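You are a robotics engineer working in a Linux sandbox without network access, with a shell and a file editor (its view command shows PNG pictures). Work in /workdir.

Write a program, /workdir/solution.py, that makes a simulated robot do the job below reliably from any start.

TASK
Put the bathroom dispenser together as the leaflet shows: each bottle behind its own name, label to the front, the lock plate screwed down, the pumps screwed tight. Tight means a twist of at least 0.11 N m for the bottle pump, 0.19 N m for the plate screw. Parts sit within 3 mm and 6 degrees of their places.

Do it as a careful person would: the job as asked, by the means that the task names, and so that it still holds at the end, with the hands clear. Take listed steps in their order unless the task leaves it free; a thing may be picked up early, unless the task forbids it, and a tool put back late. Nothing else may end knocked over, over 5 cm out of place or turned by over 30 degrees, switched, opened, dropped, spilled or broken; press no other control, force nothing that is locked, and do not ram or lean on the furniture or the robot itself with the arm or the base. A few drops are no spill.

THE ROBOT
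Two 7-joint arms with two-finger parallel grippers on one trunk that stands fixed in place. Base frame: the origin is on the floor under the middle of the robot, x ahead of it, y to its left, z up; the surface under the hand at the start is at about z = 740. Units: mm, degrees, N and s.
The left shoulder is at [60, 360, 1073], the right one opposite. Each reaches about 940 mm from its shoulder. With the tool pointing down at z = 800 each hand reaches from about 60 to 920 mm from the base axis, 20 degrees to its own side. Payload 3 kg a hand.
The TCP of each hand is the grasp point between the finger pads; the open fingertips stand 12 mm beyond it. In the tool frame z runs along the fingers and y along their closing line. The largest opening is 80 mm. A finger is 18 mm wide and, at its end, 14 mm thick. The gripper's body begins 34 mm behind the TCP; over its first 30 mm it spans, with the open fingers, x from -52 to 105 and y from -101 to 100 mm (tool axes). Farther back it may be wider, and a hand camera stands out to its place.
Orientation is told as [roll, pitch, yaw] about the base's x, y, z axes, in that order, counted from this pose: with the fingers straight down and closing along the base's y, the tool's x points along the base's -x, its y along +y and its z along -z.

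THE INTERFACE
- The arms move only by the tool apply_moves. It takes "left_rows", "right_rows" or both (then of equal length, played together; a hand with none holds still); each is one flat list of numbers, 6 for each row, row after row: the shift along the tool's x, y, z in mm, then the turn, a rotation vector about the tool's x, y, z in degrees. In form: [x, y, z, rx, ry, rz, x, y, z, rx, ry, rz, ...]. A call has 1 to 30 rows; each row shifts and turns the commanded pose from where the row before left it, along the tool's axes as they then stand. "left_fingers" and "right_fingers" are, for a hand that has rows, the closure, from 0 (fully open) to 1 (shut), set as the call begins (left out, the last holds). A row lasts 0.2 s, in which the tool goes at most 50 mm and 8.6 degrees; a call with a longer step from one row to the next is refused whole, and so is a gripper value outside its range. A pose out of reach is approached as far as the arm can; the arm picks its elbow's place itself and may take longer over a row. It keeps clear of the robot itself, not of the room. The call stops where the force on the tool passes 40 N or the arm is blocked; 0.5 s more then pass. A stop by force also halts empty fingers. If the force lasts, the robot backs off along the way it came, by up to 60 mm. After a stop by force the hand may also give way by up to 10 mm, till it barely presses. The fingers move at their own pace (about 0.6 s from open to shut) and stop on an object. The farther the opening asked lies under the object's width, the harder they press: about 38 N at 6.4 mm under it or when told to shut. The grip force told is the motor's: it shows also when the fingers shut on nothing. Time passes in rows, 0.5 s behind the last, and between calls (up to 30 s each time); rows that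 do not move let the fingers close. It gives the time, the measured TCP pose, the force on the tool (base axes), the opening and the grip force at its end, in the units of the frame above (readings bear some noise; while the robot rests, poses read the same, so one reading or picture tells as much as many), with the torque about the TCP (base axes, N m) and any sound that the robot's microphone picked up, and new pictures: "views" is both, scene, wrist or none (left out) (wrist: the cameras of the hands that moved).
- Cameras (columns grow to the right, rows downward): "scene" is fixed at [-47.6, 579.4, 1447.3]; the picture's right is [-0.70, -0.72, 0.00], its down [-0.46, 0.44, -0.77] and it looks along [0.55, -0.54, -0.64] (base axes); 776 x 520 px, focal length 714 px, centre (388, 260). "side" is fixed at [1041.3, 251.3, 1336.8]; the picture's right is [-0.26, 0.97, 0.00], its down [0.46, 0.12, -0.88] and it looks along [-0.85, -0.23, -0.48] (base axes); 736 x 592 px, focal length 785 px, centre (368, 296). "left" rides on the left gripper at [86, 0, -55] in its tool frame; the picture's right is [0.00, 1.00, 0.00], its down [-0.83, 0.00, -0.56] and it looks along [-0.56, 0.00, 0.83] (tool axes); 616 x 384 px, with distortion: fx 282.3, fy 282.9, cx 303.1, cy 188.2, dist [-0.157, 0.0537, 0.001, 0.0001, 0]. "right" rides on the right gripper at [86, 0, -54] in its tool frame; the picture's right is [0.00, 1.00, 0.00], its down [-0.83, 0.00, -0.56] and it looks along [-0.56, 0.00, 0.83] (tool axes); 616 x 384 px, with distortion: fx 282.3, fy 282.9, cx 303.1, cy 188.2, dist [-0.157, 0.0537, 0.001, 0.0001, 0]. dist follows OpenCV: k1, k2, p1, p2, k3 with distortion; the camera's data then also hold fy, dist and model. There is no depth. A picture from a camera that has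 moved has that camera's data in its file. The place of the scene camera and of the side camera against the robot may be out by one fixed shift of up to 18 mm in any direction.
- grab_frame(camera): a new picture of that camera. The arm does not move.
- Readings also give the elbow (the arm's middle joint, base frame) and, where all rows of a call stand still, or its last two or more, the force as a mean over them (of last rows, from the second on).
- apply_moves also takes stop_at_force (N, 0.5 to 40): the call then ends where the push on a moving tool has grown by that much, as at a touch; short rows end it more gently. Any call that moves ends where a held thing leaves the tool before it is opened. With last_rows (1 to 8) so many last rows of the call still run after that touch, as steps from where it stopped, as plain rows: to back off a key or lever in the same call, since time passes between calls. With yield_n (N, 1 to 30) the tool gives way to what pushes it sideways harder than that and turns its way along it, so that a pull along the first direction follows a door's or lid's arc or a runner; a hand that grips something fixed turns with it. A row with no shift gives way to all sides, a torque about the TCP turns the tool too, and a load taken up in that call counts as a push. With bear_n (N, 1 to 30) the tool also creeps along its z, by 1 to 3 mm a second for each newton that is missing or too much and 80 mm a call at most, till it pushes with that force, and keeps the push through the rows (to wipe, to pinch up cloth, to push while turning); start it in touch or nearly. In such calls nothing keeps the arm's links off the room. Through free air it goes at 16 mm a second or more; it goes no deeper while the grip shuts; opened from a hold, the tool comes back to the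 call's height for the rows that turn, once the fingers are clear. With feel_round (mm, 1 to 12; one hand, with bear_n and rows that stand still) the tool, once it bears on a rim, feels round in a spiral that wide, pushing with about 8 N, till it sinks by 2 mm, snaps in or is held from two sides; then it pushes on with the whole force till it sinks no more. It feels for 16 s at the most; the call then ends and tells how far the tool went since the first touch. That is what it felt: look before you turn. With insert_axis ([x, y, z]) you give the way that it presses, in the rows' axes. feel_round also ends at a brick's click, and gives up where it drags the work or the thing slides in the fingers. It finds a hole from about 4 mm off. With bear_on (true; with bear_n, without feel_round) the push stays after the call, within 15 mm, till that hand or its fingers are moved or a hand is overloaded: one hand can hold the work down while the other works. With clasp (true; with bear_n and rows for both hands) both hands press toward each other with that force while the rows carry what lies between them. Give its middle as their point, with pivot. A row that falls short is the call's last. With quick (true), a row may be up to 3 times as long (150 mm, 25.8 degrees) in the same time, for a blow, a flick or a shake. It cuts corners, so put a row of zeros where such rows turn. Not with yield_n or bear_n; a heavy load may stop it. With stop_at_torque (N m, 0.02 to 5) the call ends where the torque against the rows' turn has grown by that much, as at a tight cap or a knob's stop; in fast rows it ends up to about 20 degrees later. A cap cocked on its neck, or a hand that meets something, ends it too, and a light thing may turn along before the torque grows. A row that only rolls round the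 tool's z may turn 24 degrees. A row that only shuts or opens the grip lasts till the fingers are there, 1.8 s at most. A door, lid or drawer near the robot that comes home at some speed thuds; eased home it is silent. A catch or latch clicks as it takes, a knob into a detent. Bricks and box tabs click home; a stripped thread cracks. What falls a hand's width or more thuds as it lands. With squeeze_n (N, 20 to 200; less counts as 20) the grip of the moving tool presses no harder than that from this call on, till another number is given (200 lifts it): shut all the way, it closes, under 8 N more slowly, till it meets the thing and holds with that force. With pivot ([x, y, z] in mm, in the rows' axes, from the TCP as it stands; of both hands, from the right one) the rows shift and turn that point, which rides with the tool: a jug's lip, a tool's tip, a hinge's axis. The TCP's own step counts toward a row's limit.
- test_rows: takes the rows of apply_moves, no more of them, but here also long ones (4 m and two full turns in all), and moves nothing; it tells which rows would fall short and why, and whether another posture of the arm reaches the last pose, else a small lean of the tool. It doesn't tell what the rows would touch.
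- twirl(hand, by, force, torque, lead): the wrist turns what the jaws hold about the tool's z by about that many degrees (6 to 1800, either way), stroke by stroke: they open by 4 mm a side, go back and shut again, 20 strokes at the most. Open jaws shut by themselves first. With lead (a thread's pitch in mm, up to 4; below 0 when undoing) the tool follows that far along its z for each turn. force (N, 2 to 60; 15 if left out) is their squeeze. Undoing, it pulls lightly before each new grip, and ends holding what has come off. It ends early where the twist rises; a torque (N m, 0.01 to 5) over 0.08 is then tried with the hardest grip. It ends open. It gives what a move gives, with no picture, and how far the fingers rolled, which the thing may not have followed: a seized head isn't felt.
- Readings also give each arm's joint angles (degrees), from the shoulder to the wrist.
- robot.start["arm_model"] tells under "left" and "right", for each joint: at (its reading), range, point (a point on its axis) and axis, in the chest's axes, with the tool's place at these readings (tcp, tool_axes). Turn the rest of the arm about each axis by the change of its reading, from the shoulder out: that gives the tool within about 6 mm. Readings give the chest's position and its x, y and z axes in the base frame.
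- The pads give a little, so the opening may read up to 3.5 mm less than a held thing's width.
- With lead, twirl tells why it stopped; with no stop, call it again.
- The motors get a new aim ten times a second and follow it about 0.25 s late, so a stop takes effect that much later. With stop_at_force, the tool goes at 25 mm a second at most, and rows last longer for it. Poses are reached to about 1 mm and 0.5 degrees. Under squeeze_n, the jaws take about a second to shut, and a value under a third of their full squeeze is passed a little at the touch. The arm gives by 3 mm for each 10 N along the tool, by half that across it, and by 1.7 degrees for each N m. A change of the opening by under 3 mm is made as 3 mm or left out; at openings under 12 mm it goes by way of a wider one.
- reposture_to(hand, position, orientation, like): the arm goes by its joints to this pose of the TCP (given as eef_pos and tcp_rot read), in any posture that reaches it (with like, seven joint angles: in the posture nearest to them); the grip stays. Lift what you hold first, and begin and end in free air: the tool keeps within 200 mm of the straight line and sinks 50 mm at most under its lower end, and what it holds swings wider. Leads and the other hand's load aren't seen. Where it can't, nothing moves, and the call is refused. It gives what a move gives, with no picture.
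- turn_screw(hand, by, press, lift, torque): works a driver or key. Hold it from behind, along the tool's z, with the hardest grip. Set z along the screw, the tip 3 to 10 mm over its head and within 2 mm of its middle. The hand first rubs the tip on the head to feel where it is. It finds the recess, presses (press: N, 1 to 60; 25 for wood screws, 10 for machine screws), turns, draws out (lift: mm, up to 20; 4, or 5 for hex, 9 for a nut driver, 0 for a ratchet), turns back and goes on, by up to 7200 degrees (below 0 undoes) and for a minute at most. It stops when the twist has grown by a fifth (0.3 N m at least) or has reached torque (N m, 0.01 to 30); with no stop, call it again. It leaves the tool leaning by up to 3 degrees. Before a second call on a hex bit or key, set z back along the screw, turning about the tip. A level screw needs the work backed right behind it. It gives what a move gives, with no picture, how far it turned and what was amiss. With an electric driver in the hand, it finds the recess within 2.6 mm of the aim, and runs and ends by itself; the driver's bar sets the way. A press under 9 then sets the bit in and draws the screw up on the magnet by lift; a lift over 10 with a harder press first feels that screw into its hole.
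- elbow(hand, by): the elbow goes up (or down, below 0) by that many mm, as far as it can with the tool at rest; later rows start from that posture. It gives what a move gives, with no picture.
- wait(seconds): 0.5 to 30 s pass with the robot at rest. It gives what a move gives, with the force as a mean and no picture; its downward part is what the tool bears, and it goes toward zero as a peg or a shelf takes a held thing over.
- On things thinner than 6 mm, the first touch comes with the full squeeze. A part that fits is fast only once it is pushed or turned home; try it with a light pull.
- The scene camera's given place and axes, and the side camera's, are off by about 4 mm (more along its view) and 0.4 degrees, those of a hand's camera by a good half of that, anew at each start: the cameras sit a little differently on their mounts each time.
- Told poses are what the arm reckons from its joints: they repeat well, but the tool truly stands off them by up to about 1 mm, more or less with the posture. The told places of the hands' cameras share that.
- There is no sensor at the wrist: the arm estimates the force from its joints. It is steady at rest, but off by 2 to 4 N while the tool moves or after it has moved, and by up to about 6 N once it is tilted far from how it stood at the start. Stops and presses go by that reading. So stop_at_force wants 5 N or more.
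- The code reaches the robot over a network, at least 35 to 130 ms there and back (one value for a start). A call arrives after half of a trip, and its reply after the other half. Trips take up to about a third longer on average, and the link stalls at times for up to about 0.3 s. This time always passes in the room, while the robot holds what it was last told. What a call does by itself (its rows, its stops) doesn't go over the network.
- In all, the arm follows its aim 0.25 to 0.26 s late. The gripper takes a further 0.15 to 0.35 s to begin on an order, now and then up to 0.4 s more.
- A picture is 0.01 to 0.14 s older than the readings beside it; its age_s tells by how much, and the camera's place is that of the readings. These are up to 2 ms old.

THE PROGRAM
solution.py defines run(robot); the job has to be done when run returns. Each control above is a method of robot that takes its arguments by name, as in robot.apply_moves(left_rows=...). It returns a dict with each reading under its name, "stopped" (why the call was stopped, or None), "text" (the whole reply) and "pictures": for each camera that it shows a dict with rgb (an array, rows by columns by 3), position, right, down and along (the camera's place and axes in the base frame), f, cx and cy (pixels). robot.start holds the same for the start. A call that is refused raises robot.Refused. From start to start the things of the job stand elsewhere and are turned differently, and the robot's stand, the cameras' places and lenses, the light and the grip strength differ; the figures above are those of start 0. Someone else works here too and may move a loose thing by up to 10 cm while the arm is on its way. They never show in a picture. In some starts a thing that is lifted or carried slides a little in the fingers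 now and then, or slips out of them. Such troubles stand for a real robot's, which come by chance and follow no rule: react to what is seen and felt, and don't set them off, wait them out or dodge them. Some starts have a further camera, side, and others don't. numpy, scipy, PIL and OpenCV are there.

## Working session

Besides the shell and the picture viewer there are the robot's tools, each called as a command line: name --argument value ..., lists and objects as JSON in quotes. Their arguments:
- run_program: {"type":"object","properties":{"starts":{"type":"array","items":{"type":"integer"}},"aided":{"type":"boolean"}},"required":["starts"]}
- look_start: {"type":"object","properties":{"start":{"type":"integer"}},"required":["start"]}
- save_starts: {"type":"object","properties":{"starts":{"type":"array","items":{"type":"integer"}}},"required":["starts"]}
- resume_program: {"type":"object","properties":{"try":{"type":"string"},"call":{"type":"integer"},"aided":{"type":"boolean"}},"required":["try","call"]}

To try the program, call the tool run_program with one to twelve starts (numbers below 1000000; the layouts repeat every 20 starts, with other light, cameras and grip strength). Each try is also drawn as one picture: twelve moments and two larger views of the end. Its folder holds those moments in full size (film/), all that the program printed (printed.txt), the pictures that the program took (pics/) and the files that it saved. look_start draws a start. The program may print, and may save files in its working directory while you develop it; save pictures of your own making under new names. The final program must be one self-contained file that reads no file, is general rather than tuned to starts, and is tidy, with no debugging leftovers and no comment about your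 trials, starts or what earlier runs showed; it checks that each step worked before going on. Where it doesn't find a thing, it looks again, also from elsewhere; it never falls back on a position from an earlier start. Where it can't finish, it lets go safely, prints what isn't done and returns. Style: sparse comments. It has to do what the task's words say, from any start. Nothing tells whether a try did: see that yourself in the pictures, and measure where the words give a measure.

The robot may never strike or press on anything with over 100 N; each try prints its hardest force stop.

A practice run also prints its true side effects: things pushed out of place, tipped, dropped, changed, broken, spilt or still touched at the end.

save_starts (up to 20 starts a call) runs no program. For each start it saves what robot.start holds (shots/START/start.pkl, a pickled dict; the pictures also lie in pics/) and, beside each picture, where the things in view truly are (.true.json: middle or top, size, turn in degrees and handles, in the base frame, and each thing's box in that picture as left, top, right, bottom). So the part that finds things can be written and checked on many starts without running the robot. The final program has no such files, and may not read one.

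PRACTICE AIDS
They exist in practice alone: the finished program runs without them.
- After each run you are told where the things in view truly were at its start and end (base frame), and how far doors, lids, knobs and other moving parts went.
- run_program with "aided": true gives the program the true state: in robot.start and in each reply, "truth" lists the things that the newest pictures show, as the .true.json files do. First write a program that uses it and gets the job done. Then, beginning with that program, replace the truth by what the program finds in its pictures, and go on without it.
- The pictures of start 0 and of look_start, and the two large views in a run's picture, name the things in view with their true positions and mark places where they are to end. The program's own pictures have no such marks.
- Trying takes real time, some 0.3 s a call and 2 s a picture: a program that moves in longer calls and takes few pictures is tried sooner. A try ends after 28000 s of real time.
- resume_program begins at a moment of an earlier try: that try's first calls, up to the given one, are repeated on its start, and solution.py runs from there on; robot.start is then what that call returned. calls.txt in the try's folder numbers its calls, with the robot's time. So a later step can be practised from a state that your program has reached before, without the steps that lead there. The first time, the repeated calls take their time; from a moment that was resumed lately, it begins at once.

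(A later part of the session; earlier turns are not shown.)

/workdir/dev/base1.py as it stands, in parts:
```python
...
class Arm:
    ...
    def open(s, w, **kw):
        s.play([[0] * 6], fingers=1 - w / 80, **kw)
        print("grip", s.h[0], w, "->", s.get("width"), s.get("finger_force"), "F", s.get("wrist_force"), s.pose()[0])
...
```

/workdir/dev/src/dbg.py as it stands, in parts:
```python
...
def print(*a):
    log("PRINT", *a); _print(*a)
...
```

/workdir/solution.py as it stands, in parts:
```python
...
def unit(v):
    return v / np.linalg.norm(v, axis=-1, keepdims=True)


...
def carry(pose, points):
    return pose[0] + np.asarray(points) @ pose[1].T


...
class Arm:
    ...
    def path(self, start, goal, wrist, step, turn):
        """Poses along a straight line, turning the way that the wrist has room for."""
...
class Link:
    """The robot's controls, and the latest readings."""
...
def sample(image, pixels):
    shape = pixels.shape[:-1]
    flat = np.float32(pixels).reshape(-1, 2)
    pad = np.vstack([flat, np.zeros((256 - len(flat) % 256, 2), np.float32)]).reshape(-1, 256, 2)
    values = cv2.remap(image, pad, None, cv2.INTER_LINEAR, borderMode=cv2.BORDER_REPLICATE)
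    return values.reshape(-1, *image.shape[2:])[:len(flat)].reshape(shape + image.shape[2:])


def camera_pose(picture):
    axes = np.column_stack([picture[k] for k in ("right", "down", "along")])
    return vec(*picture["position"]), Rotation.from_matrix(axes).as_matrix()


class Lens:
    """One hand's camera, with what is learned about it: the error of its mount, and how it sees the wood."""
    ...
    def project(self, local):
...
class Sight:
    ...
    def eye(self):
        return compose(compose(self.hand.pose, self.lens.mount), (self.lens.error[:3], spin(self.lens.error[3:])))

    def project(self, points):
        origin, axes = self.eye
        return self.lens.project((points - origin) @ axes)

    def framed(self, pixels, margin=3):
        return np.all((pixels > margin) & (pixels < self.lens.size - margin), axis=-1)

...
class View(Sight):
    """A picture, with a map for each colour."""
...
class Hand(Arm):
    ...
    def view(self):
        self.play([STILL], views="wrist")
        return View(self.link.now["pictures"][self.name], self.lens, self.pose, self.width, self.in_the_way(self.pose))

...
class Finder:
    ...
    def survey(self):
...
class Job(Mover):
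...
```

View /workdir/dev/f167.png

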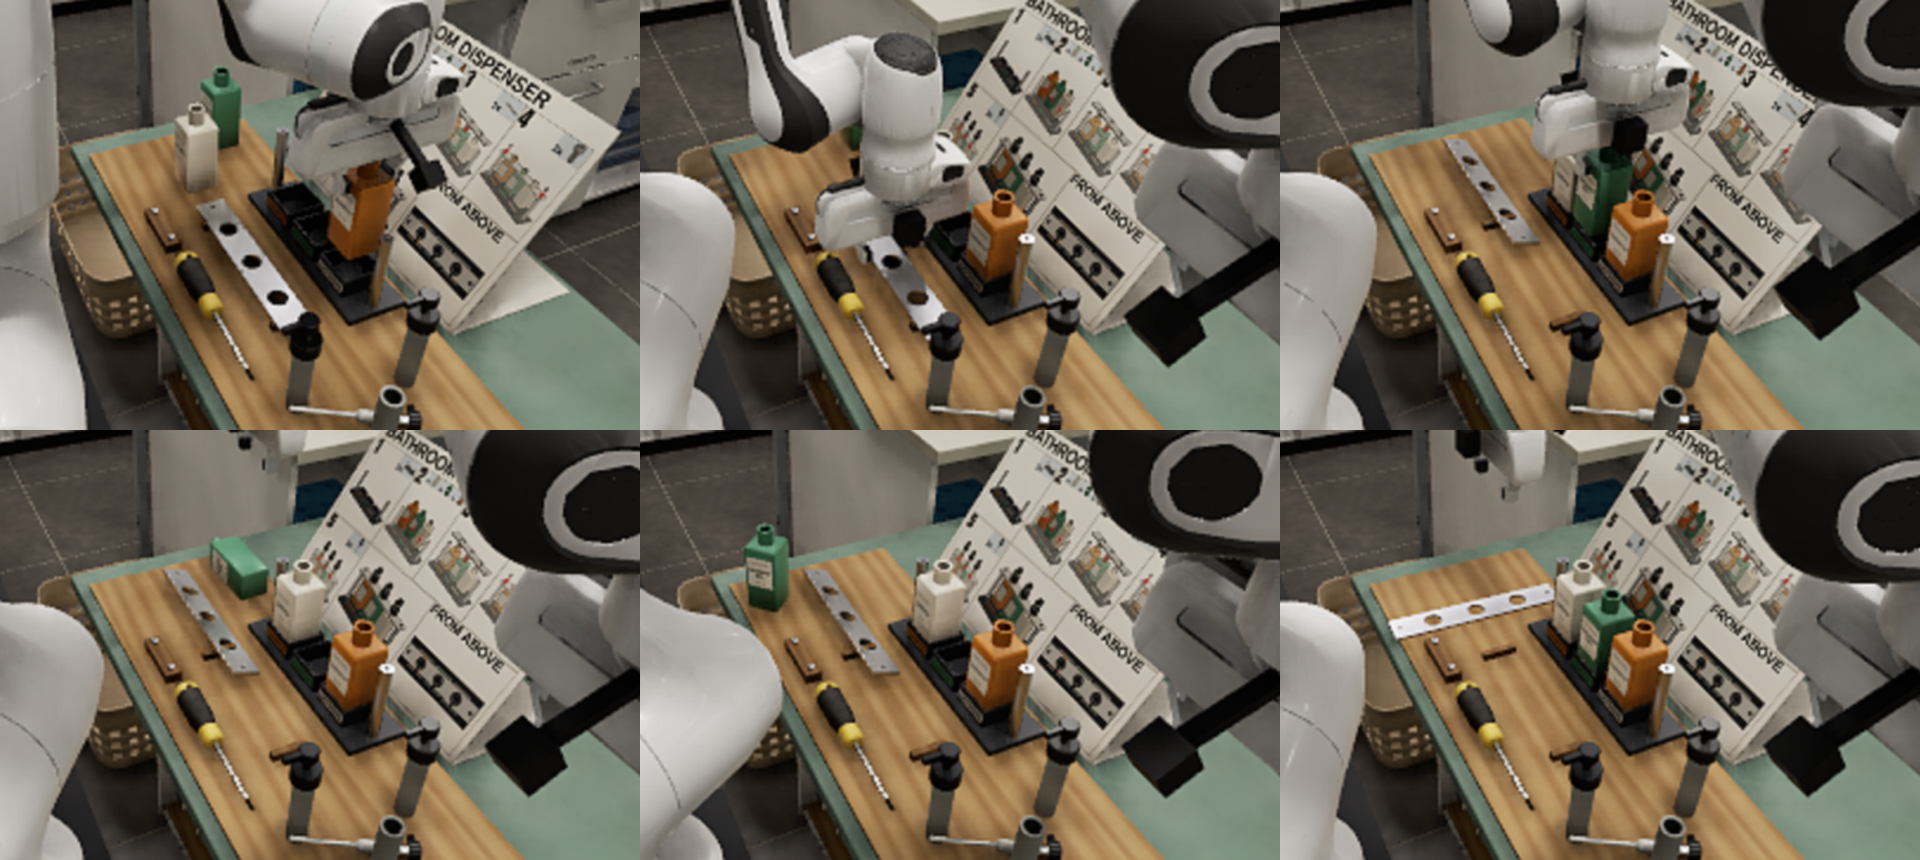

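```bash
cd /workdir; python - <<'E'
from PIL import Image, ImageDraw
ns=['042_left','045_left','047_left','051_right','054_right','086_right']
m=Image.new('RGB',(616*3,384*2))
for i,n in enumerate(ns):
    im=Image.open(f'runs/081_start167/pics/{n}.png').convert('RGB').resize((616,384))
    ImageDraw.Draw(im).text((4,4),n,fill=(255,0,0))
    m.paste(im,((i%3)*616,(i//3)*384))
m.save('dev/t167.png')
E
grep -n "def read_names\|def name_\|def tag\|def .*names\|def .*tags" solution.py
```

```text
1789:    def read_tags(self):
```

View /workdir/dev/t167.png

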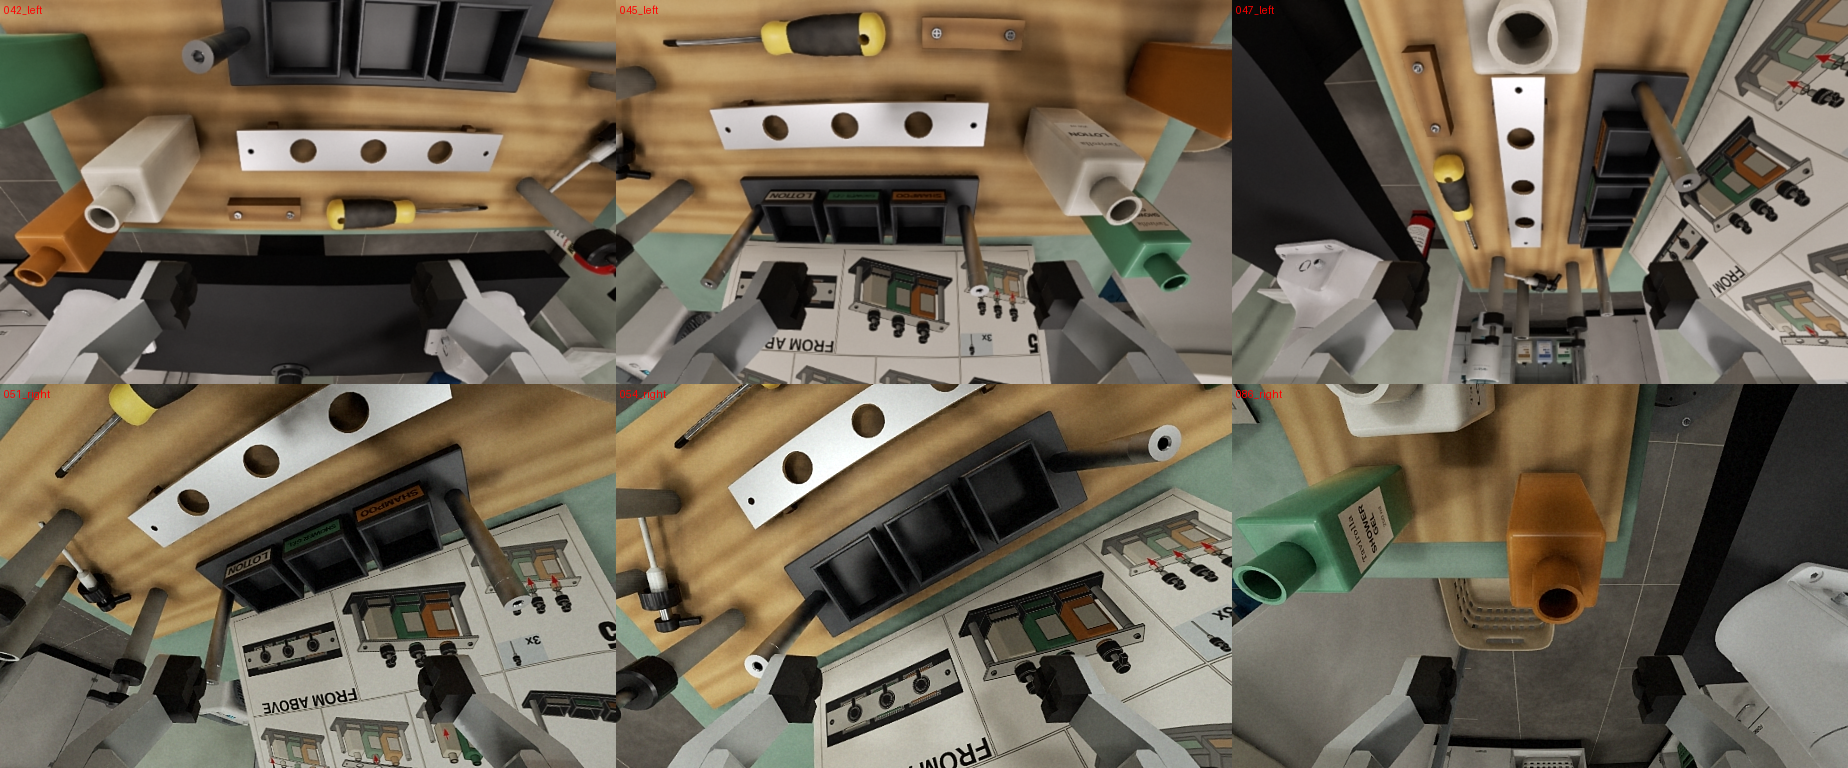

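```bash
cd /workdir; sed -n 1715,1830p solution.py; grep -n "read_tags" solution.py
```

```text
        self.scene = scene = Scene()
        self.hands = self.right, self.left = Hand(link, "right", scene), Hand(link, "left", scene)
        self.left.other, self.right.other = self.right, self.left
        self.board = scene.board
        self.holder, self.plate = scene.add(HOLDER, "holder"), scene.add(PLATE, "lock plate")
        self.driver = scene.add(DRIVER, "screwdriver")
        self.bottles = [scene.add(model, f"{name} bottle") for name, model in BOTTLES.items()]
        self.screws = [scene.add(SCREW, "screw") for _ in POSTS]
        self.pumps = [scene.add(PUMP, "pump") for _ in POCKETS]
        self.pocket, self.labelled = {}, set()

    def survey(self):
        for hand in self.hands:
            hand.park()
        overviews = self.find_board()
        self.place_leaflet(overviews)
        for hand, zones in ((self.right, [(-220, self.pumps)]),
                            (self.left, [(230, self.bottles), (70, [self.driver, *self.screws])])):
            overviews += self.calibrate(hand)
            self.place_leaflet(overviews)
            views = []
            for y, things in zones:
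                centre = self.board.at(0, y, 0)
                views += self.scan(hand, centre)
                for thing in things:
                    thing.pose = upright(centre)
                    self.spot(thing, views, centre, (160, 190))
            for bottle in self.bottles:
                if bottle.found and not bottle.lies and self.scene.refit(bottle, views) > GOOD_MATCH:
                    self.judge_label(bottle, views)
        self.read_tags()

    def overview(self, hand, at):
        hand.other.park()
        return hand.view_from(hand.viewpoint(at, 470, 0, 22))

    def find_board(self):
        for hand, y in ((self.right, -80), (self.left, 120), (self.right, -250), (self.left, -40)):
            centre = vec(480, y, self.scene.floor)
            views = [self.overview(hand, centre)]
            if self.spot(self.board, views, centre, (220, 260)):
                self.scene.fixtures.found = True
                if all(self.spot(thing, views, self.board.p, (150, 340)) for thing in (self.holder, self.plate)):
                    return views
        raise Trouble("the board with the holder and the plate was not found")

    def place_leaflet(self, views):
        """It stands behind the board, more or less to one side."""
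        leaflet, stance = self.scene.leaflet, Stance(self.board.R, 0, (0,))
        _, leaflet.pose = search(LEAFLET, [stance], views, self.board.p, (0, 120), self.scene.resting(leaflet))[0][0]
        leaflet.found = True

    def calibrate(self, hand):
        """Corrects the camera's mount from views of the plate from opposite sides, and returns them."""
        for _ in range(3):
            views = [self.overview(hand, self.plate.p)]
            if self.scene.refit(self.plate, views) < GOOD_MATCH / 2:
                self.spot(self.plate, views, self.board.p, (150, 340))
            views += [hand.view_from(hand.viewpoint(self.plate.at(20, 0, 10), 240, yaw)) for yaw in (0, -170 * hand.side)]
            height = self.plate.p[2]
            if fit(self.plate, views, self.scene.resting(), FLAT + vec(0, 0, 5, 0, 0, 0), LEVEL,
                   (8, 6, 4, 3, 2, 2, 2), hand.lens) > GOOD_MATCH:
                rise = (self.plate.p[2] - height) * (1 if hand is self.right else 0.5)
                self.plate.pose = at_height(self.plate.p, height), self.plate.R
                self.scene.floor += rise
                for thing in (self.board, *self.scene.things):
                    if not thing.carrier:
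                        thing.pose = thing.p + Z * rise, thing.R
                for thing in (self.board, self.holder):
                    self.scene.refit(thing, views)
                return views
            hand.lens.error = np.zeros(6)
        raise Trouble(f"the {hand.name} camera did not show the plate clearly")

    def read_tags(self):
        """Gives each bottle the pocket whose name tag has its colour."""
        tags = {y: carry(self.holder.pose, NAME_TAG + (-0.5, y, 0)) for y in POCKETS}
        hand = self.looker(self.holder.p)
        views = [hand.look_at(np.vstack(list(tags.values())), self.holder, facing=-self.holder.R[:, 0])]
        share = {(bottle, y): share_of(bottle.model.solids[0].colour, tags[y], views).mean()
                 for bottle in self.bottles for y in POCKETS}
        order = max(itertools.permutations(POCKETS), key=lambda ys: sum(share[pair] for pair in zip(self.bottles, ys)))
        self.pocket = dict(zip(self.bottles, order))

    def looker(self, point):
        """The hand that is to look at a point. The other one makes room."""
        def effort(hand):
            busy = hand.load and hand.side * (point - self.board.p)[1] < 170
            return norm(point - hand.shoulder) + 350 * bool(busy) + 0.2 * norm(point - hand.aim[0])

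        hand = min(self.hands, key=effort)
        hand.other.park()
        return hand

    def scan(self, hand, centre):
        area = centre + lattice(np.linspace(-120, 120, 5), np.linspace(-100, 100, 5), 15)
        views = []
        for _ in range(3):
            views.append(hand.look_at(area, unlike=views, distances=(280, 330)))
        return views

    def seats(self, thing):
        """The places made for a thing."""
        if thing in self.pumps:
            seats = [self.board.seat(*at, STAND_HEIGHT + PUMP_STANDING) for at in STANDS]
            return seats + [bottle.seat(0, 0, BOTTLE_HEIGHT + PUMP_LOOSE) for bottle in self.bottles
                            if bottle.carrier is self.holder]
        if thing in self.screws:
            seats = [self.board.seat(*at, BLOCK_HEIGHT + SCREW_HEAD) for at in SCREW_HOLES]
            return seats + [self.plate.seat(0, y, PLATE_THICKNESS + SCREW_LOOSE) for y in POSTS
                            if self.plate.carrier is self.holder]
        if thing in self.bottles:
            return [self.holder.seat(0, y, POCKET_FLOOR) for y in POCKETS]
        return [self.holder.seat(0, 0, POST_HEIGHT)] if thing is self.plate else []

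    def is_free(self, place, thing):
1745:        self.read_tags()
1789:    def read_tags(self):
```

```bash
cd /workdir; grep -n "^def share_of" -A32 solution.py; grep -n "NAME_TAG\b" solution.py; grep -n "^BOTTLES" -B3 -A6 solution.py; grep -n "^def colour\|^def classify\|^def membership\|^class View" -A40 solution.py | head -170; python - <<'E'
from PIL import Image, ImageDraw
ns=['066_left','069_left','072_left','074_left','076_left','079_left','081_left','088_right','096_right']
m=Image.new('RGB',(616*3,384*3))
for i,n in enumerate(ns):
    im=Image.open(f'runs/081_start167/pics/{n}.png').convert('RGB').resize((616,384))
    ImageDraw.Draw(im).text((4,4),n,fill=(255,0,0))
    m.paste(im,((i%3)*616,(i//3)*384))
m.save('dev/t167b.png')
E
```

```text
829:def share_of(colour, points, views, others=(), subject=None):
830-    """The colour's share at those of the points that the views show."""
831-    shares = [sample(view.maps[colour], view.project(points))[view.sees(points, others, subject)] for view in views]
832-    return np.concatenate(shares)
833-
834-
835-def lettering(view, points):
836-    """How much dark print a grid of points shows."""
837-    patch = sample(view.shade, view.project(points))
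838-    return float(np.percentile(cv2.morphologyEx(patch, cv2.MORPH_BLACKHAT, np.ones((9, 9))), 92))
839-
840-
841-def search(model, stances, views, centre, half, others, fineness=50):
842-    """Slides the model's spots over the level plane through `centre`. Returns three (score, pose) for each stance."""
843-    colours, weights, points = zip(*[(colour, weight / len(points), point)
844-                                     for colour, weight, points in model.spots for point in points])
845-    radius = np.linalg.norm(points, axis=1).max()
846-    cell = float(np.clip(radius / fineness, 1.5, 5))
847-    pad = int(radius / cell) + 2
848-    nx, ny = (2 * int(h / cell) + 1 for h in half)
849-    grid = lattice(np.arange(nx + 2 * pad) - nx // 2 - pad, np.arange(ny + 2 * pad) - ny // 2 - pad, 0) * cell
850-    grid = grid.reshape(nx + 2 * pad, -1, 3) + centre
851-
852-    @lru_cache(None)
853-    def layer(colour, z):
854-        total, count = 0.03, 0.1
855-        for view in views:
856-            pixels = view.project(grid + Z * z)
857-            seen = sample(view.open_area(others, colour, centre[2] + z), pixels) * view.framed(pixels)
858-            total, count = total + seen * sample(view.maps[colour], pixels), count + seen
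859-        return np.float32(total / count)
860-
861-    found = []
607:NAME_TAG = lattice(-30, np.arange(-22, 23, 2), (16, 19, 22, 25))
1791:        tags = {y: carry(self.holder.pose, NAME_TAG + (-0.5, y, 0)) for y in POCKETS}
646-        sides=[Side(95, 66, 50, (45, 35, 55), 10), Side(60, 66, 50, (0, 25, -25), 14), Side(25, 66, 50, (0, -25), 14)])
647-
648-
649:BOTTLES = {name: bottle_model(colour)
650-           for name, colour in (("shampoo", "orange"), ("shower gel", "green"), ("lotion", "light"))}
651-MOUTH = Model([rod([(-2, 12.3), (0, 12.3)], outlined=False)], rims=[(ring((0, 0, 0), 8.9), -1)])
652-LABEL = lattice(-25, np.arange(-17, 18), np.arange(43, 86)).reshape(35, 43, 3)
653-
654-# A pump's origin is where its collar is gripped, and its nozzle points along -x.
655-PUMP_STANDING, PUMP_LOOSE = 3.0, 9.5
782:class View(Sight):
783-    """A picture, with a map for each colour."""
784-
785-    def __init__(self, picture, lens, tool, opening, moving):
786-        super().__init__(lens, (tool[0], camera_pose(picture)[1] @ lens.mount[1].T), opening, moving)
787-        smooth = cv2.GaussianBlur(np.float32(picture["rgb"]), (0, 0), 0.8) + 3
788-        red, green, blue = smooth.transpose(2, 0, 1)
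789-        warm = (green > 0.6 * red) & (green < 0.88 * red) & (blue > 0.45 * green) & (blue < 0.78 * green) & (red > 50)
790-        if lens.wood is None or warm.mean() > 0.2:
791-            lens.wood = np.median(smooth[warm], axis=0) if warm.any() else vec(150, 115, 74)
792-        self.rgb = np.float32(smooth / lens.wood[1])
793-        logs = np.log(smooth / lens.wood)
794-        self.shade = np.float32(logs[..., 1])
795-        a, b = logs[..., 1] - logs[..., 0], logs[..., 2] - logs[..., 1]
796-        cost = np.stack([2 * (a - u) ** 2 + (b - v) ** 2 for u, v in HUES.values()]) / 0.04
797-        odds = np.exp(cost.min(0) - cost)
798-        black, hues = ramp(-self.shade, 1.1, 1.5), dict(zip(HUES, odds / odds.sum(0)))
799-        maps = {name: share * (1 - black) for name, share in hues.items()}
800-        maps["steel"] = ramp(a + b, 0.06, 0.36) * (1 - hues["green"])
801-        maps["wood"] += maps.pop("shadow")
802-        maps["dark"] = np.maximum(maps["plain"] * ramp(-self.shade, 0.0, 0.5), black)
803-        maps["light"] = maps["plain"] * ramp(self.shade, -0.3, 0.15)
804-        maps["grey"] = maps["plain"] + black
805-        self.maps = {name: np.float32(share) for name, share in maps.items()}
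806-
807-    def open_area(self, others, colour, level):
808-        """Where the picture can show a colour at a height: not behind known things, nor in front of like ones."""
809-        area = np.ones(self.shade.shape, np.uint8)
810-        for thing in self.blinds(others):
811-            for solid in thing.model.solids:
812-                corners = carry(thing.pose, solid.corners)
813-                if not alike(solid.colour, colour):
814-                    if corners[:, 2].max() < level:
815-                        continue
816-                    corners[:, 2] = np.maximum(corners[:, 2], level)
817-                pixels = self.project(np.vstack([corners, (corners + corners[::-1]) / 2]))
818-                if solid is not PALM and self.framed(pixels, -150).any():
819-                    cv2.fillConvexPoly(area, cv2.convexHull(np.int32(pixels)), 0)
820-        return np.float32(cv2.erode(area, np.ones((3, 3), np.uint8)))
821-
822-
```

View /workdir/dev/t167b.png

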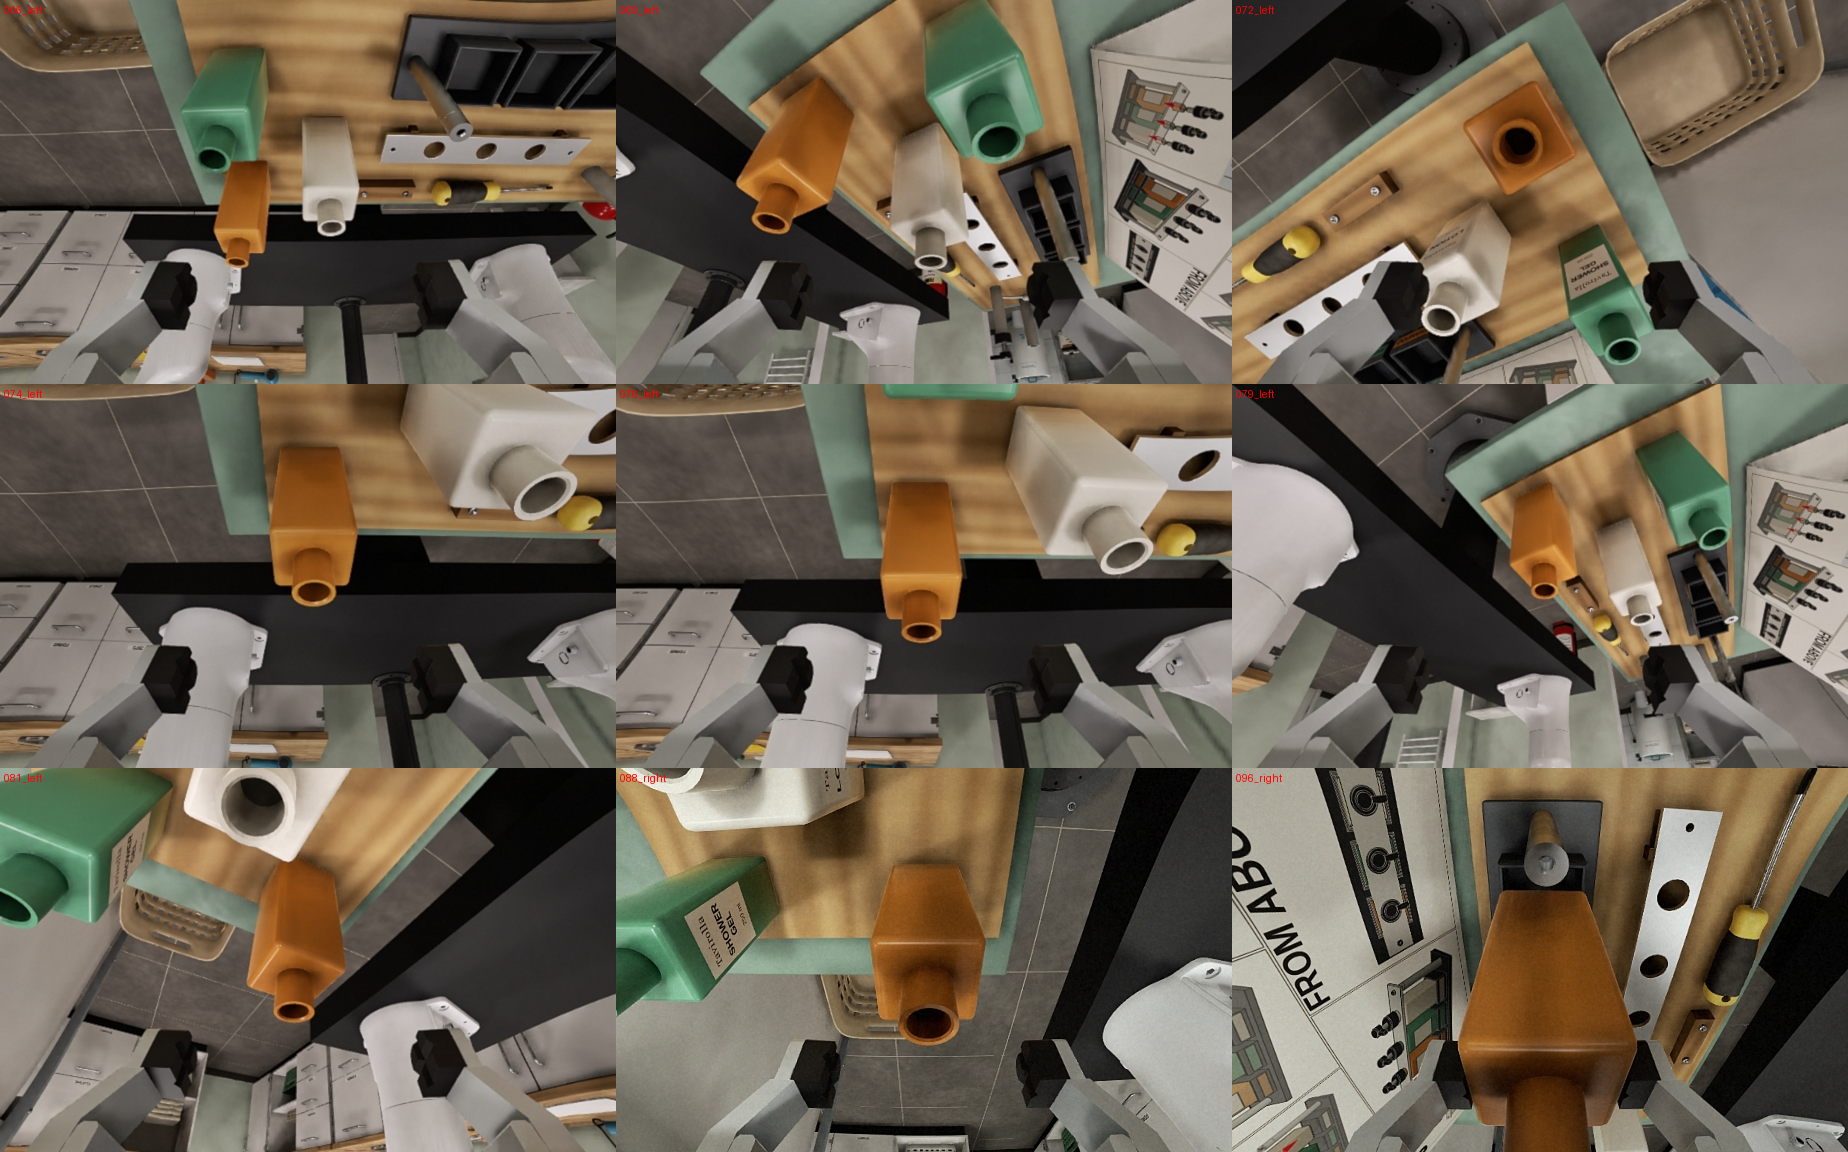

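```bash
cd /workdir; grep -n "^class Lens" -A62 solution.py; grep -n "^def sample" -A10 solution.py; grep -n "^POCKETS\|POCKETS =" solution.py; grep -n "^def camera_pose" -A6 solution.py; grep -n "    def look_at" -A32 solution.py; cat runs/081_start167/pics/051_right.json | head -c 900; echo; grep -n "^HOLDER" -A3 solution.py; ls shots | head -30 | tr '\n' ' '
```

```text
730:class Lens:
731-    """One hand's camera, with what is learned about it: the error of its mount, and how it sees the wood."""
732-
733-    def __init__(self, picture, tool):
734-        self.mount = compose(inverse(tool), camera_pose(picture))
735-        self.focal, self.centre = vec(picture["f"], picture.get("fy", picture["f"])), vec(picture["cx"], picture["cy"])
736-        self.distortion = picture.get("dist", [0] * 5)
737-        self.size = vec(*picture["rgb"].shape[1::-1])
738-        self.error = np.zeros(6)
739-        self.wood = None
740-
741-    def project(self, local):
742-        depth = np.maximum(local[..., 2], 0.4 * np.linalg.norm(local, axis=-1))
743-        x, y = local[..., 0] / depth, local[..., 1] / depth
744-        k1, k2, p1, p2, k3 = self.distortion
745-        r2 = x * x + y * y
746-        gain = 1 + r2 * (k1 + r2 * (k2 + r2 * k3))
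747-        x, y = x * gain + 2 * p1 * x * y + p2 * (r2 + 2 * x * x), y * gain + p1 * (r2 + 2 * y * y) + 2 * p2 * x * y
748-        return np.stack([x, y], -1) * self.focal + self.centre
749-
750-
751-class Sight:
752-    """What a hand's camera takes in with the tool at a pose. `moving` maps things in the way to their poses."""
753-
754-    def __init__(self, lens, tool, opening, moving):
755-        self.lens, self.opening = lens, opening
756-        self.hand = Thing(gripper(round(opening), False), tool)
757-        self.moving = {thing: Thing(thing.model, pose) for thing, pose in moving.items()}
758-
759-    @property
760-    def eye(self):
761-        return compose(compose(self.hand.pose, self.lens.mount), (self.lens.error[:3], spin(self.lens.error[3:])))
762-
763-    def project(self, points):
764-        origin, axes = self.eye
765-        return self.lens.project((points - origin) @ axes)
766-
767-    def framed(self, pixels, margin=3):
768-        return np.all((pixels > margin) & (pixels < self.lens.size - margin), axis=-1)
769-
770-    def blinds(self, others, subject=None):
771-        moving = [copy for thing, copy in self.moving.items() if thing is not subject]
772-        return [self.hand, *moving, *(thing for thing in others if thing is not subject)]
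773-
774-    def sees(self, points, others=(), subject=None, grow=1.0):
775-        seen, origin = self.framed(self.project(points)), self.eye[0]
776-        for thing in self.blinds(others, subject):
777-            if seen.any():
778-                seen[seen] = ~thing.hides(origin, points[seen], grow)
779-        return seen
780-
781-
782-class View(Sight):
783-    """A picture, with a map for each colour."""
784-
785-    def __init__(self, picture, lens, tool, opening, moving):
786-        super().__init__(lens, (tool[0], camera_pose(picture)[1] @ lens.mount[1].T), opening, moving)
787-        smooth = cv2.GaussianBlur(np.float32(picture["rgb"]), (0, 0), 0.8) + 3
788-        red, green, blue = smooth.transpose(2, 0, 1)
789-        warm = (green > 0.6 * red) & (green < 0.88 * red) & (blue > 0.45 * green) & (blue < 0.78 * green) & (red > 50)
790-        if lens.wood is None or warm.mean() > 0.2:
791-            lens.wood = np.median(smooth[warm], axis=0) if warm.any() else vec(150, 115, 74)
792-        self.rgb = np.float32(smooth / lens.wood[1])
717:def sample(image, pixels):
718-    shape = pixels.shape[:-1]
719-    flat = np.float32(pixels).reshape(-1, 2)
720-    pad = np.vstack([flat, np.zeros((256 - len(flat) % 256, 2), np.float32)]).reshape(-1, 256, 2)
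721-    values = cv2.remap(image, pad, None, cv2.INTER_LINEAR, borderMode=cv2.BORDER_REPLICATE)
722-    return values.reshape(-1, *image.shape[2:])[:len(flat)].reshape(shape + image.shape[2:])
723-
724-
725-def camera_pose(picture):
726-    axes = np.column_stack([picture[k] for k in ("right", "down", "along")])
727-    return vec(*picture["position"]), Rotation.from_matrix(axes).as_matrix()
576:POCKETS = (70.0, 0.0, -70.0)
725:def camera_pose(picture):
726-    axes = np.column_stack([picture[k] for k in ("right", "down", "along")])
727-    return vec(*picture["position"]), Rotation.from_matrix(axes).as_matrix()
728-
729-
730-class Lens:
731-    """One hand's camera, with what is learned about it: the error of its mount, and how it sees the wood."""
1457:    def look_at(self, points, subject=None, unlike=(), facing=None, distances=(200, 290), pitches=(0, 18, -14)):
1458-        """A view of the points, from the nearest place that shows most of them from a new side."""
1459-        centre, others = points.mean(0), self.scene.resting()
1460-        leans = [(0, 0), (0, 30), (0, -30)] if self.load else [(pitch, 0) for pitch in pitches]
1461-        poses = [self.viewpoint(centre, distance, yaw, *lean)
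1462-                 for distance in distances for yaw in range(0, 360, 30) for lean in leans]
1463-        leaflet, here, wrist = self.scene.backdrop(), self.aim[0], self.read("joint angles")[6]
1464-        options = []
1465-        for pose, room in zip(poses, self.room(poses)):
1466-            if room > 8 and self.side * pose[0][1] > -ACROSS and norm((pose[0] - self.other.aim[0])[:2]) > 240:
1467-                sight = Sight(self.lens, pose, self.width, self.in_the_way(pose))
1468-                side = unit(sight.eye[0] - centre)
1469-                cost = norm(pose[0] - here) / 3000 + abs(self.wrist_angle(*pose) - wrist) / 2000
1470-                cost += norm(sight.eye[0] - centre) / 1000 + ramp(-room, -28, -8) / 4
1471-                cost += max([ramp(side @ unit(view.eye[0] - centre), 0.7, 1) / 2 for view in unlike], default=0)
1472-                behind = points + (points - sight.eye[0]) * (points[:, 2:] - self.scene.floor) / (sight.eye[0] - points)[:, 2:]
1473-                cost += 0.3 * np.mean(~self.scene.on_board(behind))
1474-                cost += 0 if facing is None else ramp(-side @ facing, -0.55, -0.2)
1475-                options.append((cost, sight))
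1476-        best, chosen = np.inf, None
1477-        for cost, sight in sorted(options, key=lambda option: option[0]):
1478-            if cost < best and all(leaflet.clearance(part.model, part.pose) > 20 for part in self.parts(sight.hand.pose)):
1479-                cost += 1 - sight.sees(points, others, subject).mean()
1480-                if cost < best:
1481-                    best, chosen = cost, sight.hand.pose
1482-        if chosen is None and max(distances) < 400:
1483-            return self.look_at(points, subject, unlike, facing, (200, 300, 400))
1484-        if chosen is None:
1485-            raise Trouble(f"the {self.name} hand can't look there")
1486-        self.reach(chosen)
1487-        return self.view()
1488-
1489-    def check(self, thing, view=None):
--
1950:    def look_at_side(self, bottle, yaw):
1951-        pose = compose(bottle.pose, upright((0, 0, 0), yaw))
1952-        points = carry(pose, LABEL[::6, ::6].reshape(-1, 3))
1953-        return self.looker(bottle.p).look_at(points, bottle, facing=-pose[1][:, 0])
1954-
1955-    def read_label(self, bottle):
1956-        views, unseen = [], SIDES
1957-        for yaw in sorted(SIDES, key=lambda yaw: abs(wrap(bottle.yaw + yaw - 180))):
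1958-            if bottle not in self.labelled and yaw in unseen:
1959-                views.append(self.look_at_side(bottle, yaw))
1960-                unseen = self.judge_label(bottle, views)
1961-        if bottle not in self.labelled:
1962-            bottle.pose = compose(bottle.pose, upright((0, 0, 0), unseen[0]))
1963-            self.labelled.add(bottle)
1964-
1965-
1966-# ---------------------------------------------------------------- moving things
1967-
1968-APPROACH = 130.0
1969-STEEP, FLAT_HAND = 58.0, 105.0
1970-Plan = namedtuple("Plan", "cost hand grasp")
1971-
1972-
1973-def anything(hand, grasp):
1974-    return 0.0
1975-
1976-
1977-def turned(seat):
1978-    """A seat for a round thing, at all yaws."""
1979-    return [Thing(None, compose(seat.local, upright((0, 0, 0), yaw)), carrier=seat.carrier) for yaw in range(0, 360, 30)]
1980-
1981-
1982-def room_at(spot, cloud, enough):
{"position": [338.7, -19.8, 964.5], "right": [0.5, 0.866, 0.0048], "down": [0.5744, -0.3358, 0.7465], "along": [0.6481, -0.3705, -0.6653], "f": 282.3, "cx": 303.1, "cy": 188.2, "fy": 282.9, "dist": [-0.157, 0.0537, 0.001, 0.0001, 0], "model": "radial", "age_s": 0.054}
599:HOLDER = Model(
600-    [block((-42, 42), (-136.3, 136.3), (4, 10.5), "dark", -1)]
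601-    + [block((-30, 30), (y - 30, y + 30), (10.5, POCKET_RIM), "dark", -1, outlined=False) for y in POCKETS]
602-    + [rod([(10.5, 8), (POST_HEIGHT, 8)], "grey", at=(0, y), outlined=False) for y in POSTS],
0 1 10 11 12 13 14 15 16 17 18 19 2 3 4 5 6 7 8 9 
```

```bash
cd /workdir; cat > dev/tags_check.py <<'E'
import sys, glob, json, re, os, itertools
import numpy as np, cv2
from PIL import Image
sys.path.insert(0,'/workdir')
import solution as S
hold={}
for k in range(20):
    for f in glob.glob(f'shots/{k}/**/*.true.json',recursive=True):
        d=json.load(open(f))
        items=d if isinstance(d,list) else d.get('things',d)
        for t in (items if isinstance(items,list) else items.values()):
            if isinstance(t,dict) and 'holder' in str(t.get('name','')):
                hold[k]=t.get('middle') or t.get('top')
print(len(hold), hold.get(7))
def load(png):
    p=json.load(open(png[:-4]+'.json')); p['rgb']=np.array(Image.open(png).convert('RGB')); return p
rows=[];tiles=[]
for run in sorted(glob.glob('runs/0[4-8]*_start*')):
    k=int(run.split('start')[1].split('_')[0])%20
    ps=[p for p in sorted(glob.glob(run+'/pics/0[0-9][0-9]_*.png')) if '/000_' not in p]
    if len(ps)<17 or k not in hold: continue
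    png=ps[16]
    try: pic=load(png)
    except Exception as e: continue
    cam=S.camera_pose(pic); tool=(cam[0],cam[1])
    lens=S.Lens(pic,tool); view=S.View(pic,lens,tool,80,{})
    pose=(np.array([hold[k][0],hold[k][1],hold[k][2]-811+Z0]) if (Z0:=float(sys.argv[1])) else 0,np.eye(3))
    side=S.unit(cam[0]-pose[0])
    tags={y:S.carry(pose,S.NAME_TAG+(-0.5,y,0)) for y in S.POCKETS}
    px={y:view.project(t) for y,t in tags.items()}
    if side[0]>-0.25 or not all(view.framed(p).all() for p in px.values()): continue
    share={(c,y):S.sample(view.maps[c],px[y]).mean() for c in('orange','green','light') for y in S.POCKETS}
    sc=sorted(((sum(share[p] for p in zip(('orange','green','light'),ys)),ys) for ys in itertools.permutations(S.POCKETS)),reverse=True)
    g=[]
    for y in S.POCKETS:
        r,gr,b=S.sample(view.rgb,px[y]).mean(0); g.append(np.log(gr/r))
    rows.append((run[5:],sc[0][1]==S.POCKETS,sc[0][0]-sc[1][0],g[2]-g[0],g[1]-g[2]))
    if '167' in run:
        print({k:round(float(v),3) for k,v in share.items()},[round(float(np.median(S.sample(view.shade,px[y]))),2) for y in S.POCKETS])
        im=pic['rgb'].copy()
        for p in px.values():
            for q in p: im[int(q[1]),int(q[0])]=(255,0,255)
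        Image.fromarray(im).resize((1232,768)).save('dev/t167c.png')
print(len(rows),'old wrong',[r[0] for r in rows if not r[1]])
print('old margins',np.round(sorted(r[2] for r in rows)[:12],3))
print('new light-orange',np.round(sorted(r[3] for r in rows)[:8],2),'green-light',np.round(sorted(r[4] for r in rows)[:8],2))
print([ (r[0],round(float(r[3]),2),round(float(r[4]),2)) for r in rows if min(r[3],r[4])<0.15 or '167' in r[0]])
E
grep -n "floor = \|self.floor\b.*=" solution.py | head -4; sed -n 574,584p solution.py; timeout 100 python dev/tags_check.py 750
```

```text
1100:        self.floor = TABLE_HEIGHT + BOARD_THICKNESS
BLOCK_HEIGHT = 16.0
REST_HEIGHT = 12.0
POCKETS = (70.0, 0.0, -70.0)
POCKET_FLOOR, POCKET_RIM = 12.0, 38.0
POSTS = (122.0, -122.0)
POST_HEIGHT = 122.0
PLATE_THICKNESS = 5.0
BOTTLE_HEIGHT = 134.0
LENGTHWISE = [upright((0, y, 0)) for y in range(-98, 99, 14) if y]

FIXTURES = Model(
20 None
Traceback (most recent call last):
  File "/workdir/dev/tags_check.py", line 27, in <module>
    pose=(np.array([hold[k][0],hold[k][1],hold[k][2]-811+Z0]) if (Z0:=float(sys.argv[1])) else 0,np.eye(3))
                    ~~~~~~~^^^
TypeError: 'NoneType' object is not subscriptable
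```

```bash
cd /workdir; python - <<'E'
import json,glob
f=glob.glob('shots/7/**/*.true.json',recursive=True)
d=json.load(open(f[0])); print(str(d)[:700])
E
grep -n "^TABLE_HEIGHT\|BOARD_THICKNESS =" solution.py
```

```text
{'time_s': 0.0, 'things': [{'name': 'shampoo dispenser bottle', 'centre': [353.0, 200.0, 817.0], 'size': [50.0, 50.0, 134.0], 'yaw': -90.0, 'tilt': 0, 'foot_top_z': [750.0, 884.0], 'box': [246, 441, 321, 559]}, {'name': 'shower gel dispenser bottle', 'centre': [498.0, 190.0, 817.0], 'size': [50.0, 50.0, 134.0], 'yaw': -90.0, 'tilt': 0, 'foot_top_z': [750.0, 884.0], 'box': [87, 406, 179, 524]}, {'name': 'lotion dispenser bottle', 'centre': [418.0, 105.0, 817.0], 'size': [50.0, 50.0, 134.0], 'yaw': -90.0, 'tilt': 0, 'foot_top_z': [750.0, 884.0], 'box': [207, 345, 280, 459]}, {'name': 'lock plate', 'centre': [408.0, -100.0, 764.0], 'size': [268.0, 44.0, 5.0], 'yaw': -90.0, 'tilt': 0, 'foot_top_
569:TABLE_HEIGHT, BOARD_THICKNESS = 740.0, 10.0
```

```bash
cd /workdir; sed -i "s/t.get('middle') or t.get('top')/t['centre']/" dev/tags_check.py; timeout 120 python dev/tags_check.py 750
```

```text
20 [513.0, -100.0, 811.0]
{('orange', 70.0): 0.22, ('orange', 0.0): 0.0, ('orange', -70.0): 0.0, ('green', 70.0): 0.0, ('green', 0.0): 0.4, ('green', -70.0): 0.0, ('light', 70.0): 0.0, ('light', 0.0): 0.0, ('light', -70.0): 0.0} [-1.92, -1.79, -1.36]
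129 old wrong []
old margins [0.077 0.091 0.092 0.094 0.102 0.104 0.107 0.118 0.132 0.161 0.204 0.211]
new light-orange [0.22 0.27 0.29 0.29 0.32 0.32 0.37 0.39] green-light [0.23 0.26 0.31 0.35 0.36 0.38 0.39 0.42]
[('081_start167', 0.39, 0.51)]
```

View /workdir/dev/t167c.png

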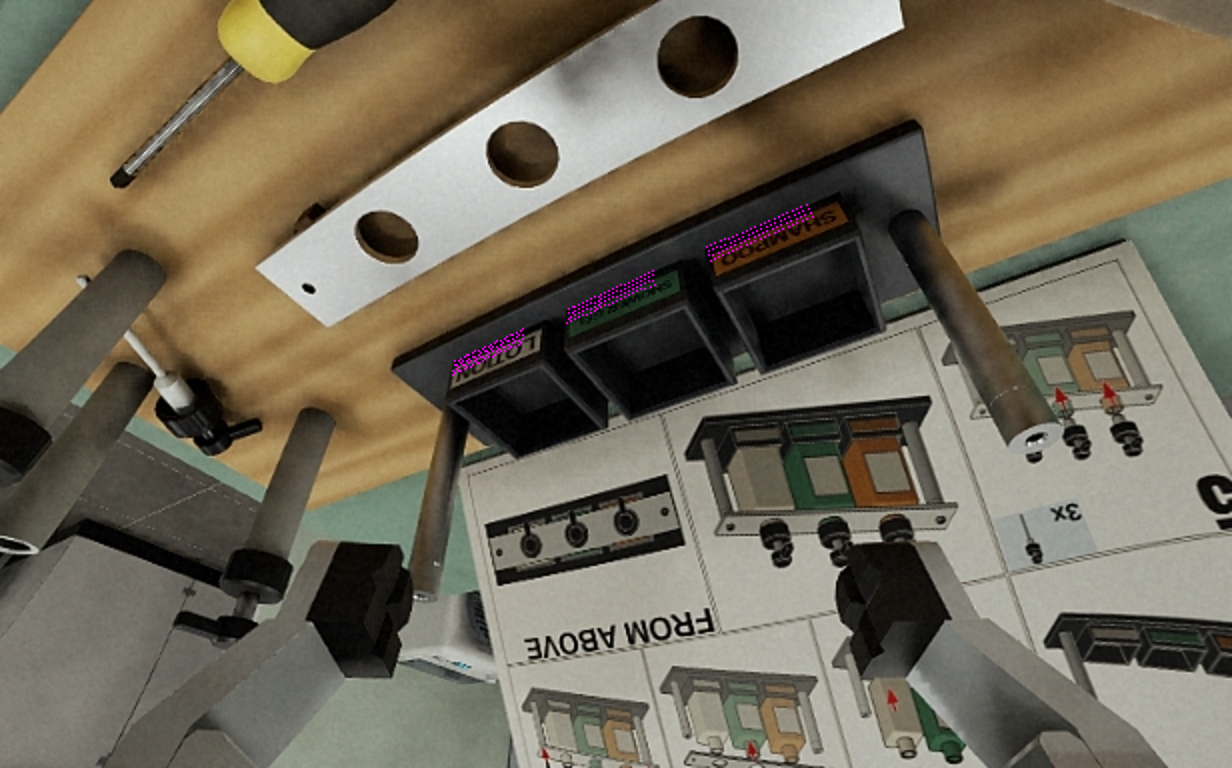

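```bash
cd /workdir; grep -n "robot.start\|\.start\b\|\.start\[" solution.py; sed -n '/^def run(robot)/,$p' solution.py; grep -n "Lens(" -B4 -A2 solution.py | tail -12; cp solution.py dev/final_v2_tested.py; cat >> solution.py <<'E'


def run(robot):
    job = Job(Link(robot)) if "Link" in globals() and False else None
E
cp dev/final_v2_tested.py solution.py; grep -n "^class Job\|^class Link\|def __init__(self, robot\|def __init__(self, link" solution.py
```

```text
331:        self.robot, self.now = robot, robot.start
422:            stances += [Stance(R, height, range(yaws.start, yaws.stop, max(yaws.step, 5))) for height in heights]
1267:    return compose(thing.pose, grasp.start or grasp.pose)
1608:        if not (SHUT < width < grasp.opening - 5 if grasp.start else grasp.width - 4.5 < width < grasp.width + 2):
2101:        return [self.scene.centred(thing, grasp, obstacles) if grasp.start else grasp for grasp in grasps]
def run(robot):
    job = Job(Link(robot))
    job.assemble()
    undone = [name for name, _ in job.pending()]
    if undone:
        job.give_up()
        print(f"Not done: {'; '.join(undone)}.")
1272-
1273-    def __init__(self, link, name, scene):
1274-        super().__init__(link, name)
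1275-        self.scene, self.other = scene, None
1276:        self.lens = Lens(link.now["pictures"][name], self.pose)
1277-        self.load, self.grasp, self.burdened, self.misses = None, None, False, []
1278-
156:    def __init__(self, link, name):
327:class Link:
330:    def __init__(self, robot):
1273:    def __init__(self, link, name, scene):
1714:    def __init__(self, link):
2315:class Job(Mover):
2317:    def __init__(self, link):
```

```bash
cd /workdir; sed -n 327,350p solution.py; cat >> solution.py <<'E'


def run(robot):
    link = Link(robot)
    pictures = dict(link.now.get("pictures") or {})
    for name in ("left", "right"):
        if name not in pictures:
            pictures.update(robot.grab_frame(camera=name)["pictures"])
    link.now = {**link.now, "pictures": pictures}
    job = Job(link)
    def show(label):
        print("--", label, "floor", round(job.scene.floor, 1), [(h.name, np.round(h.lens.error, 2).tolist()) for h in job.hands])
        for t in (job.board, job.holder, job.plate, *job.bottles):
            if t.found:
                print("  ", t.name, np.round(t.p, 1), round(t.yaw, 1))
    for method in ("find_board", "calibrate", "read_tags"):
        def wrapped(*a, f=getattr(job, method), method=method):
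            out = f(*a)
            show(method)
            return out
        setattr(job, method, wrapped)
    job.survey()
    print({b.name: y for b, y in job.pocket.items()})
E
```

```text
class Link:
    """The robot's controls, and the latest readings."""

    def __init__(self, robot):
        self.robot, self.now = robot, robot.start

    def call(self, control, **arguments):
        try:
            self.now = getattr(self.robot, control)(**arguments)
        except self.robot.Refused as refusal:
            raise Trouble(f"{control} was refused: {refusal}")
        return self.now


# ---------------------------------------------------------------- shapes

class Solid:
    """A convex piece of a thing. Its tone tells whether it is lighter (1) or darker (-1) than what is round it."""

    def __init__(self, corners, colour=None, tone=0, outlined=True):
        self.corners, self.colour, self.tone, self.outlined = np.array(corners, float), colour, tone, outlined
        planes = np.unique(ConvexHull(self.corners).equations.round(4), axis=0)
        self.normals, self.offsets = planes[:, :3], planes[:, 3]
```

resume_program --try "081_start167" --call 0

```text
refused: call: 1 to 759 in that try
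```

```bash
cd /workdir; cp solution.py dev/survey_probe.py; cp dev/final_v2_tested.py solution.py
```

```text
(no output)
```

```bash
cd /workdir; cp dev/survey_probe.py solution.py
```

```text
(no output)
```

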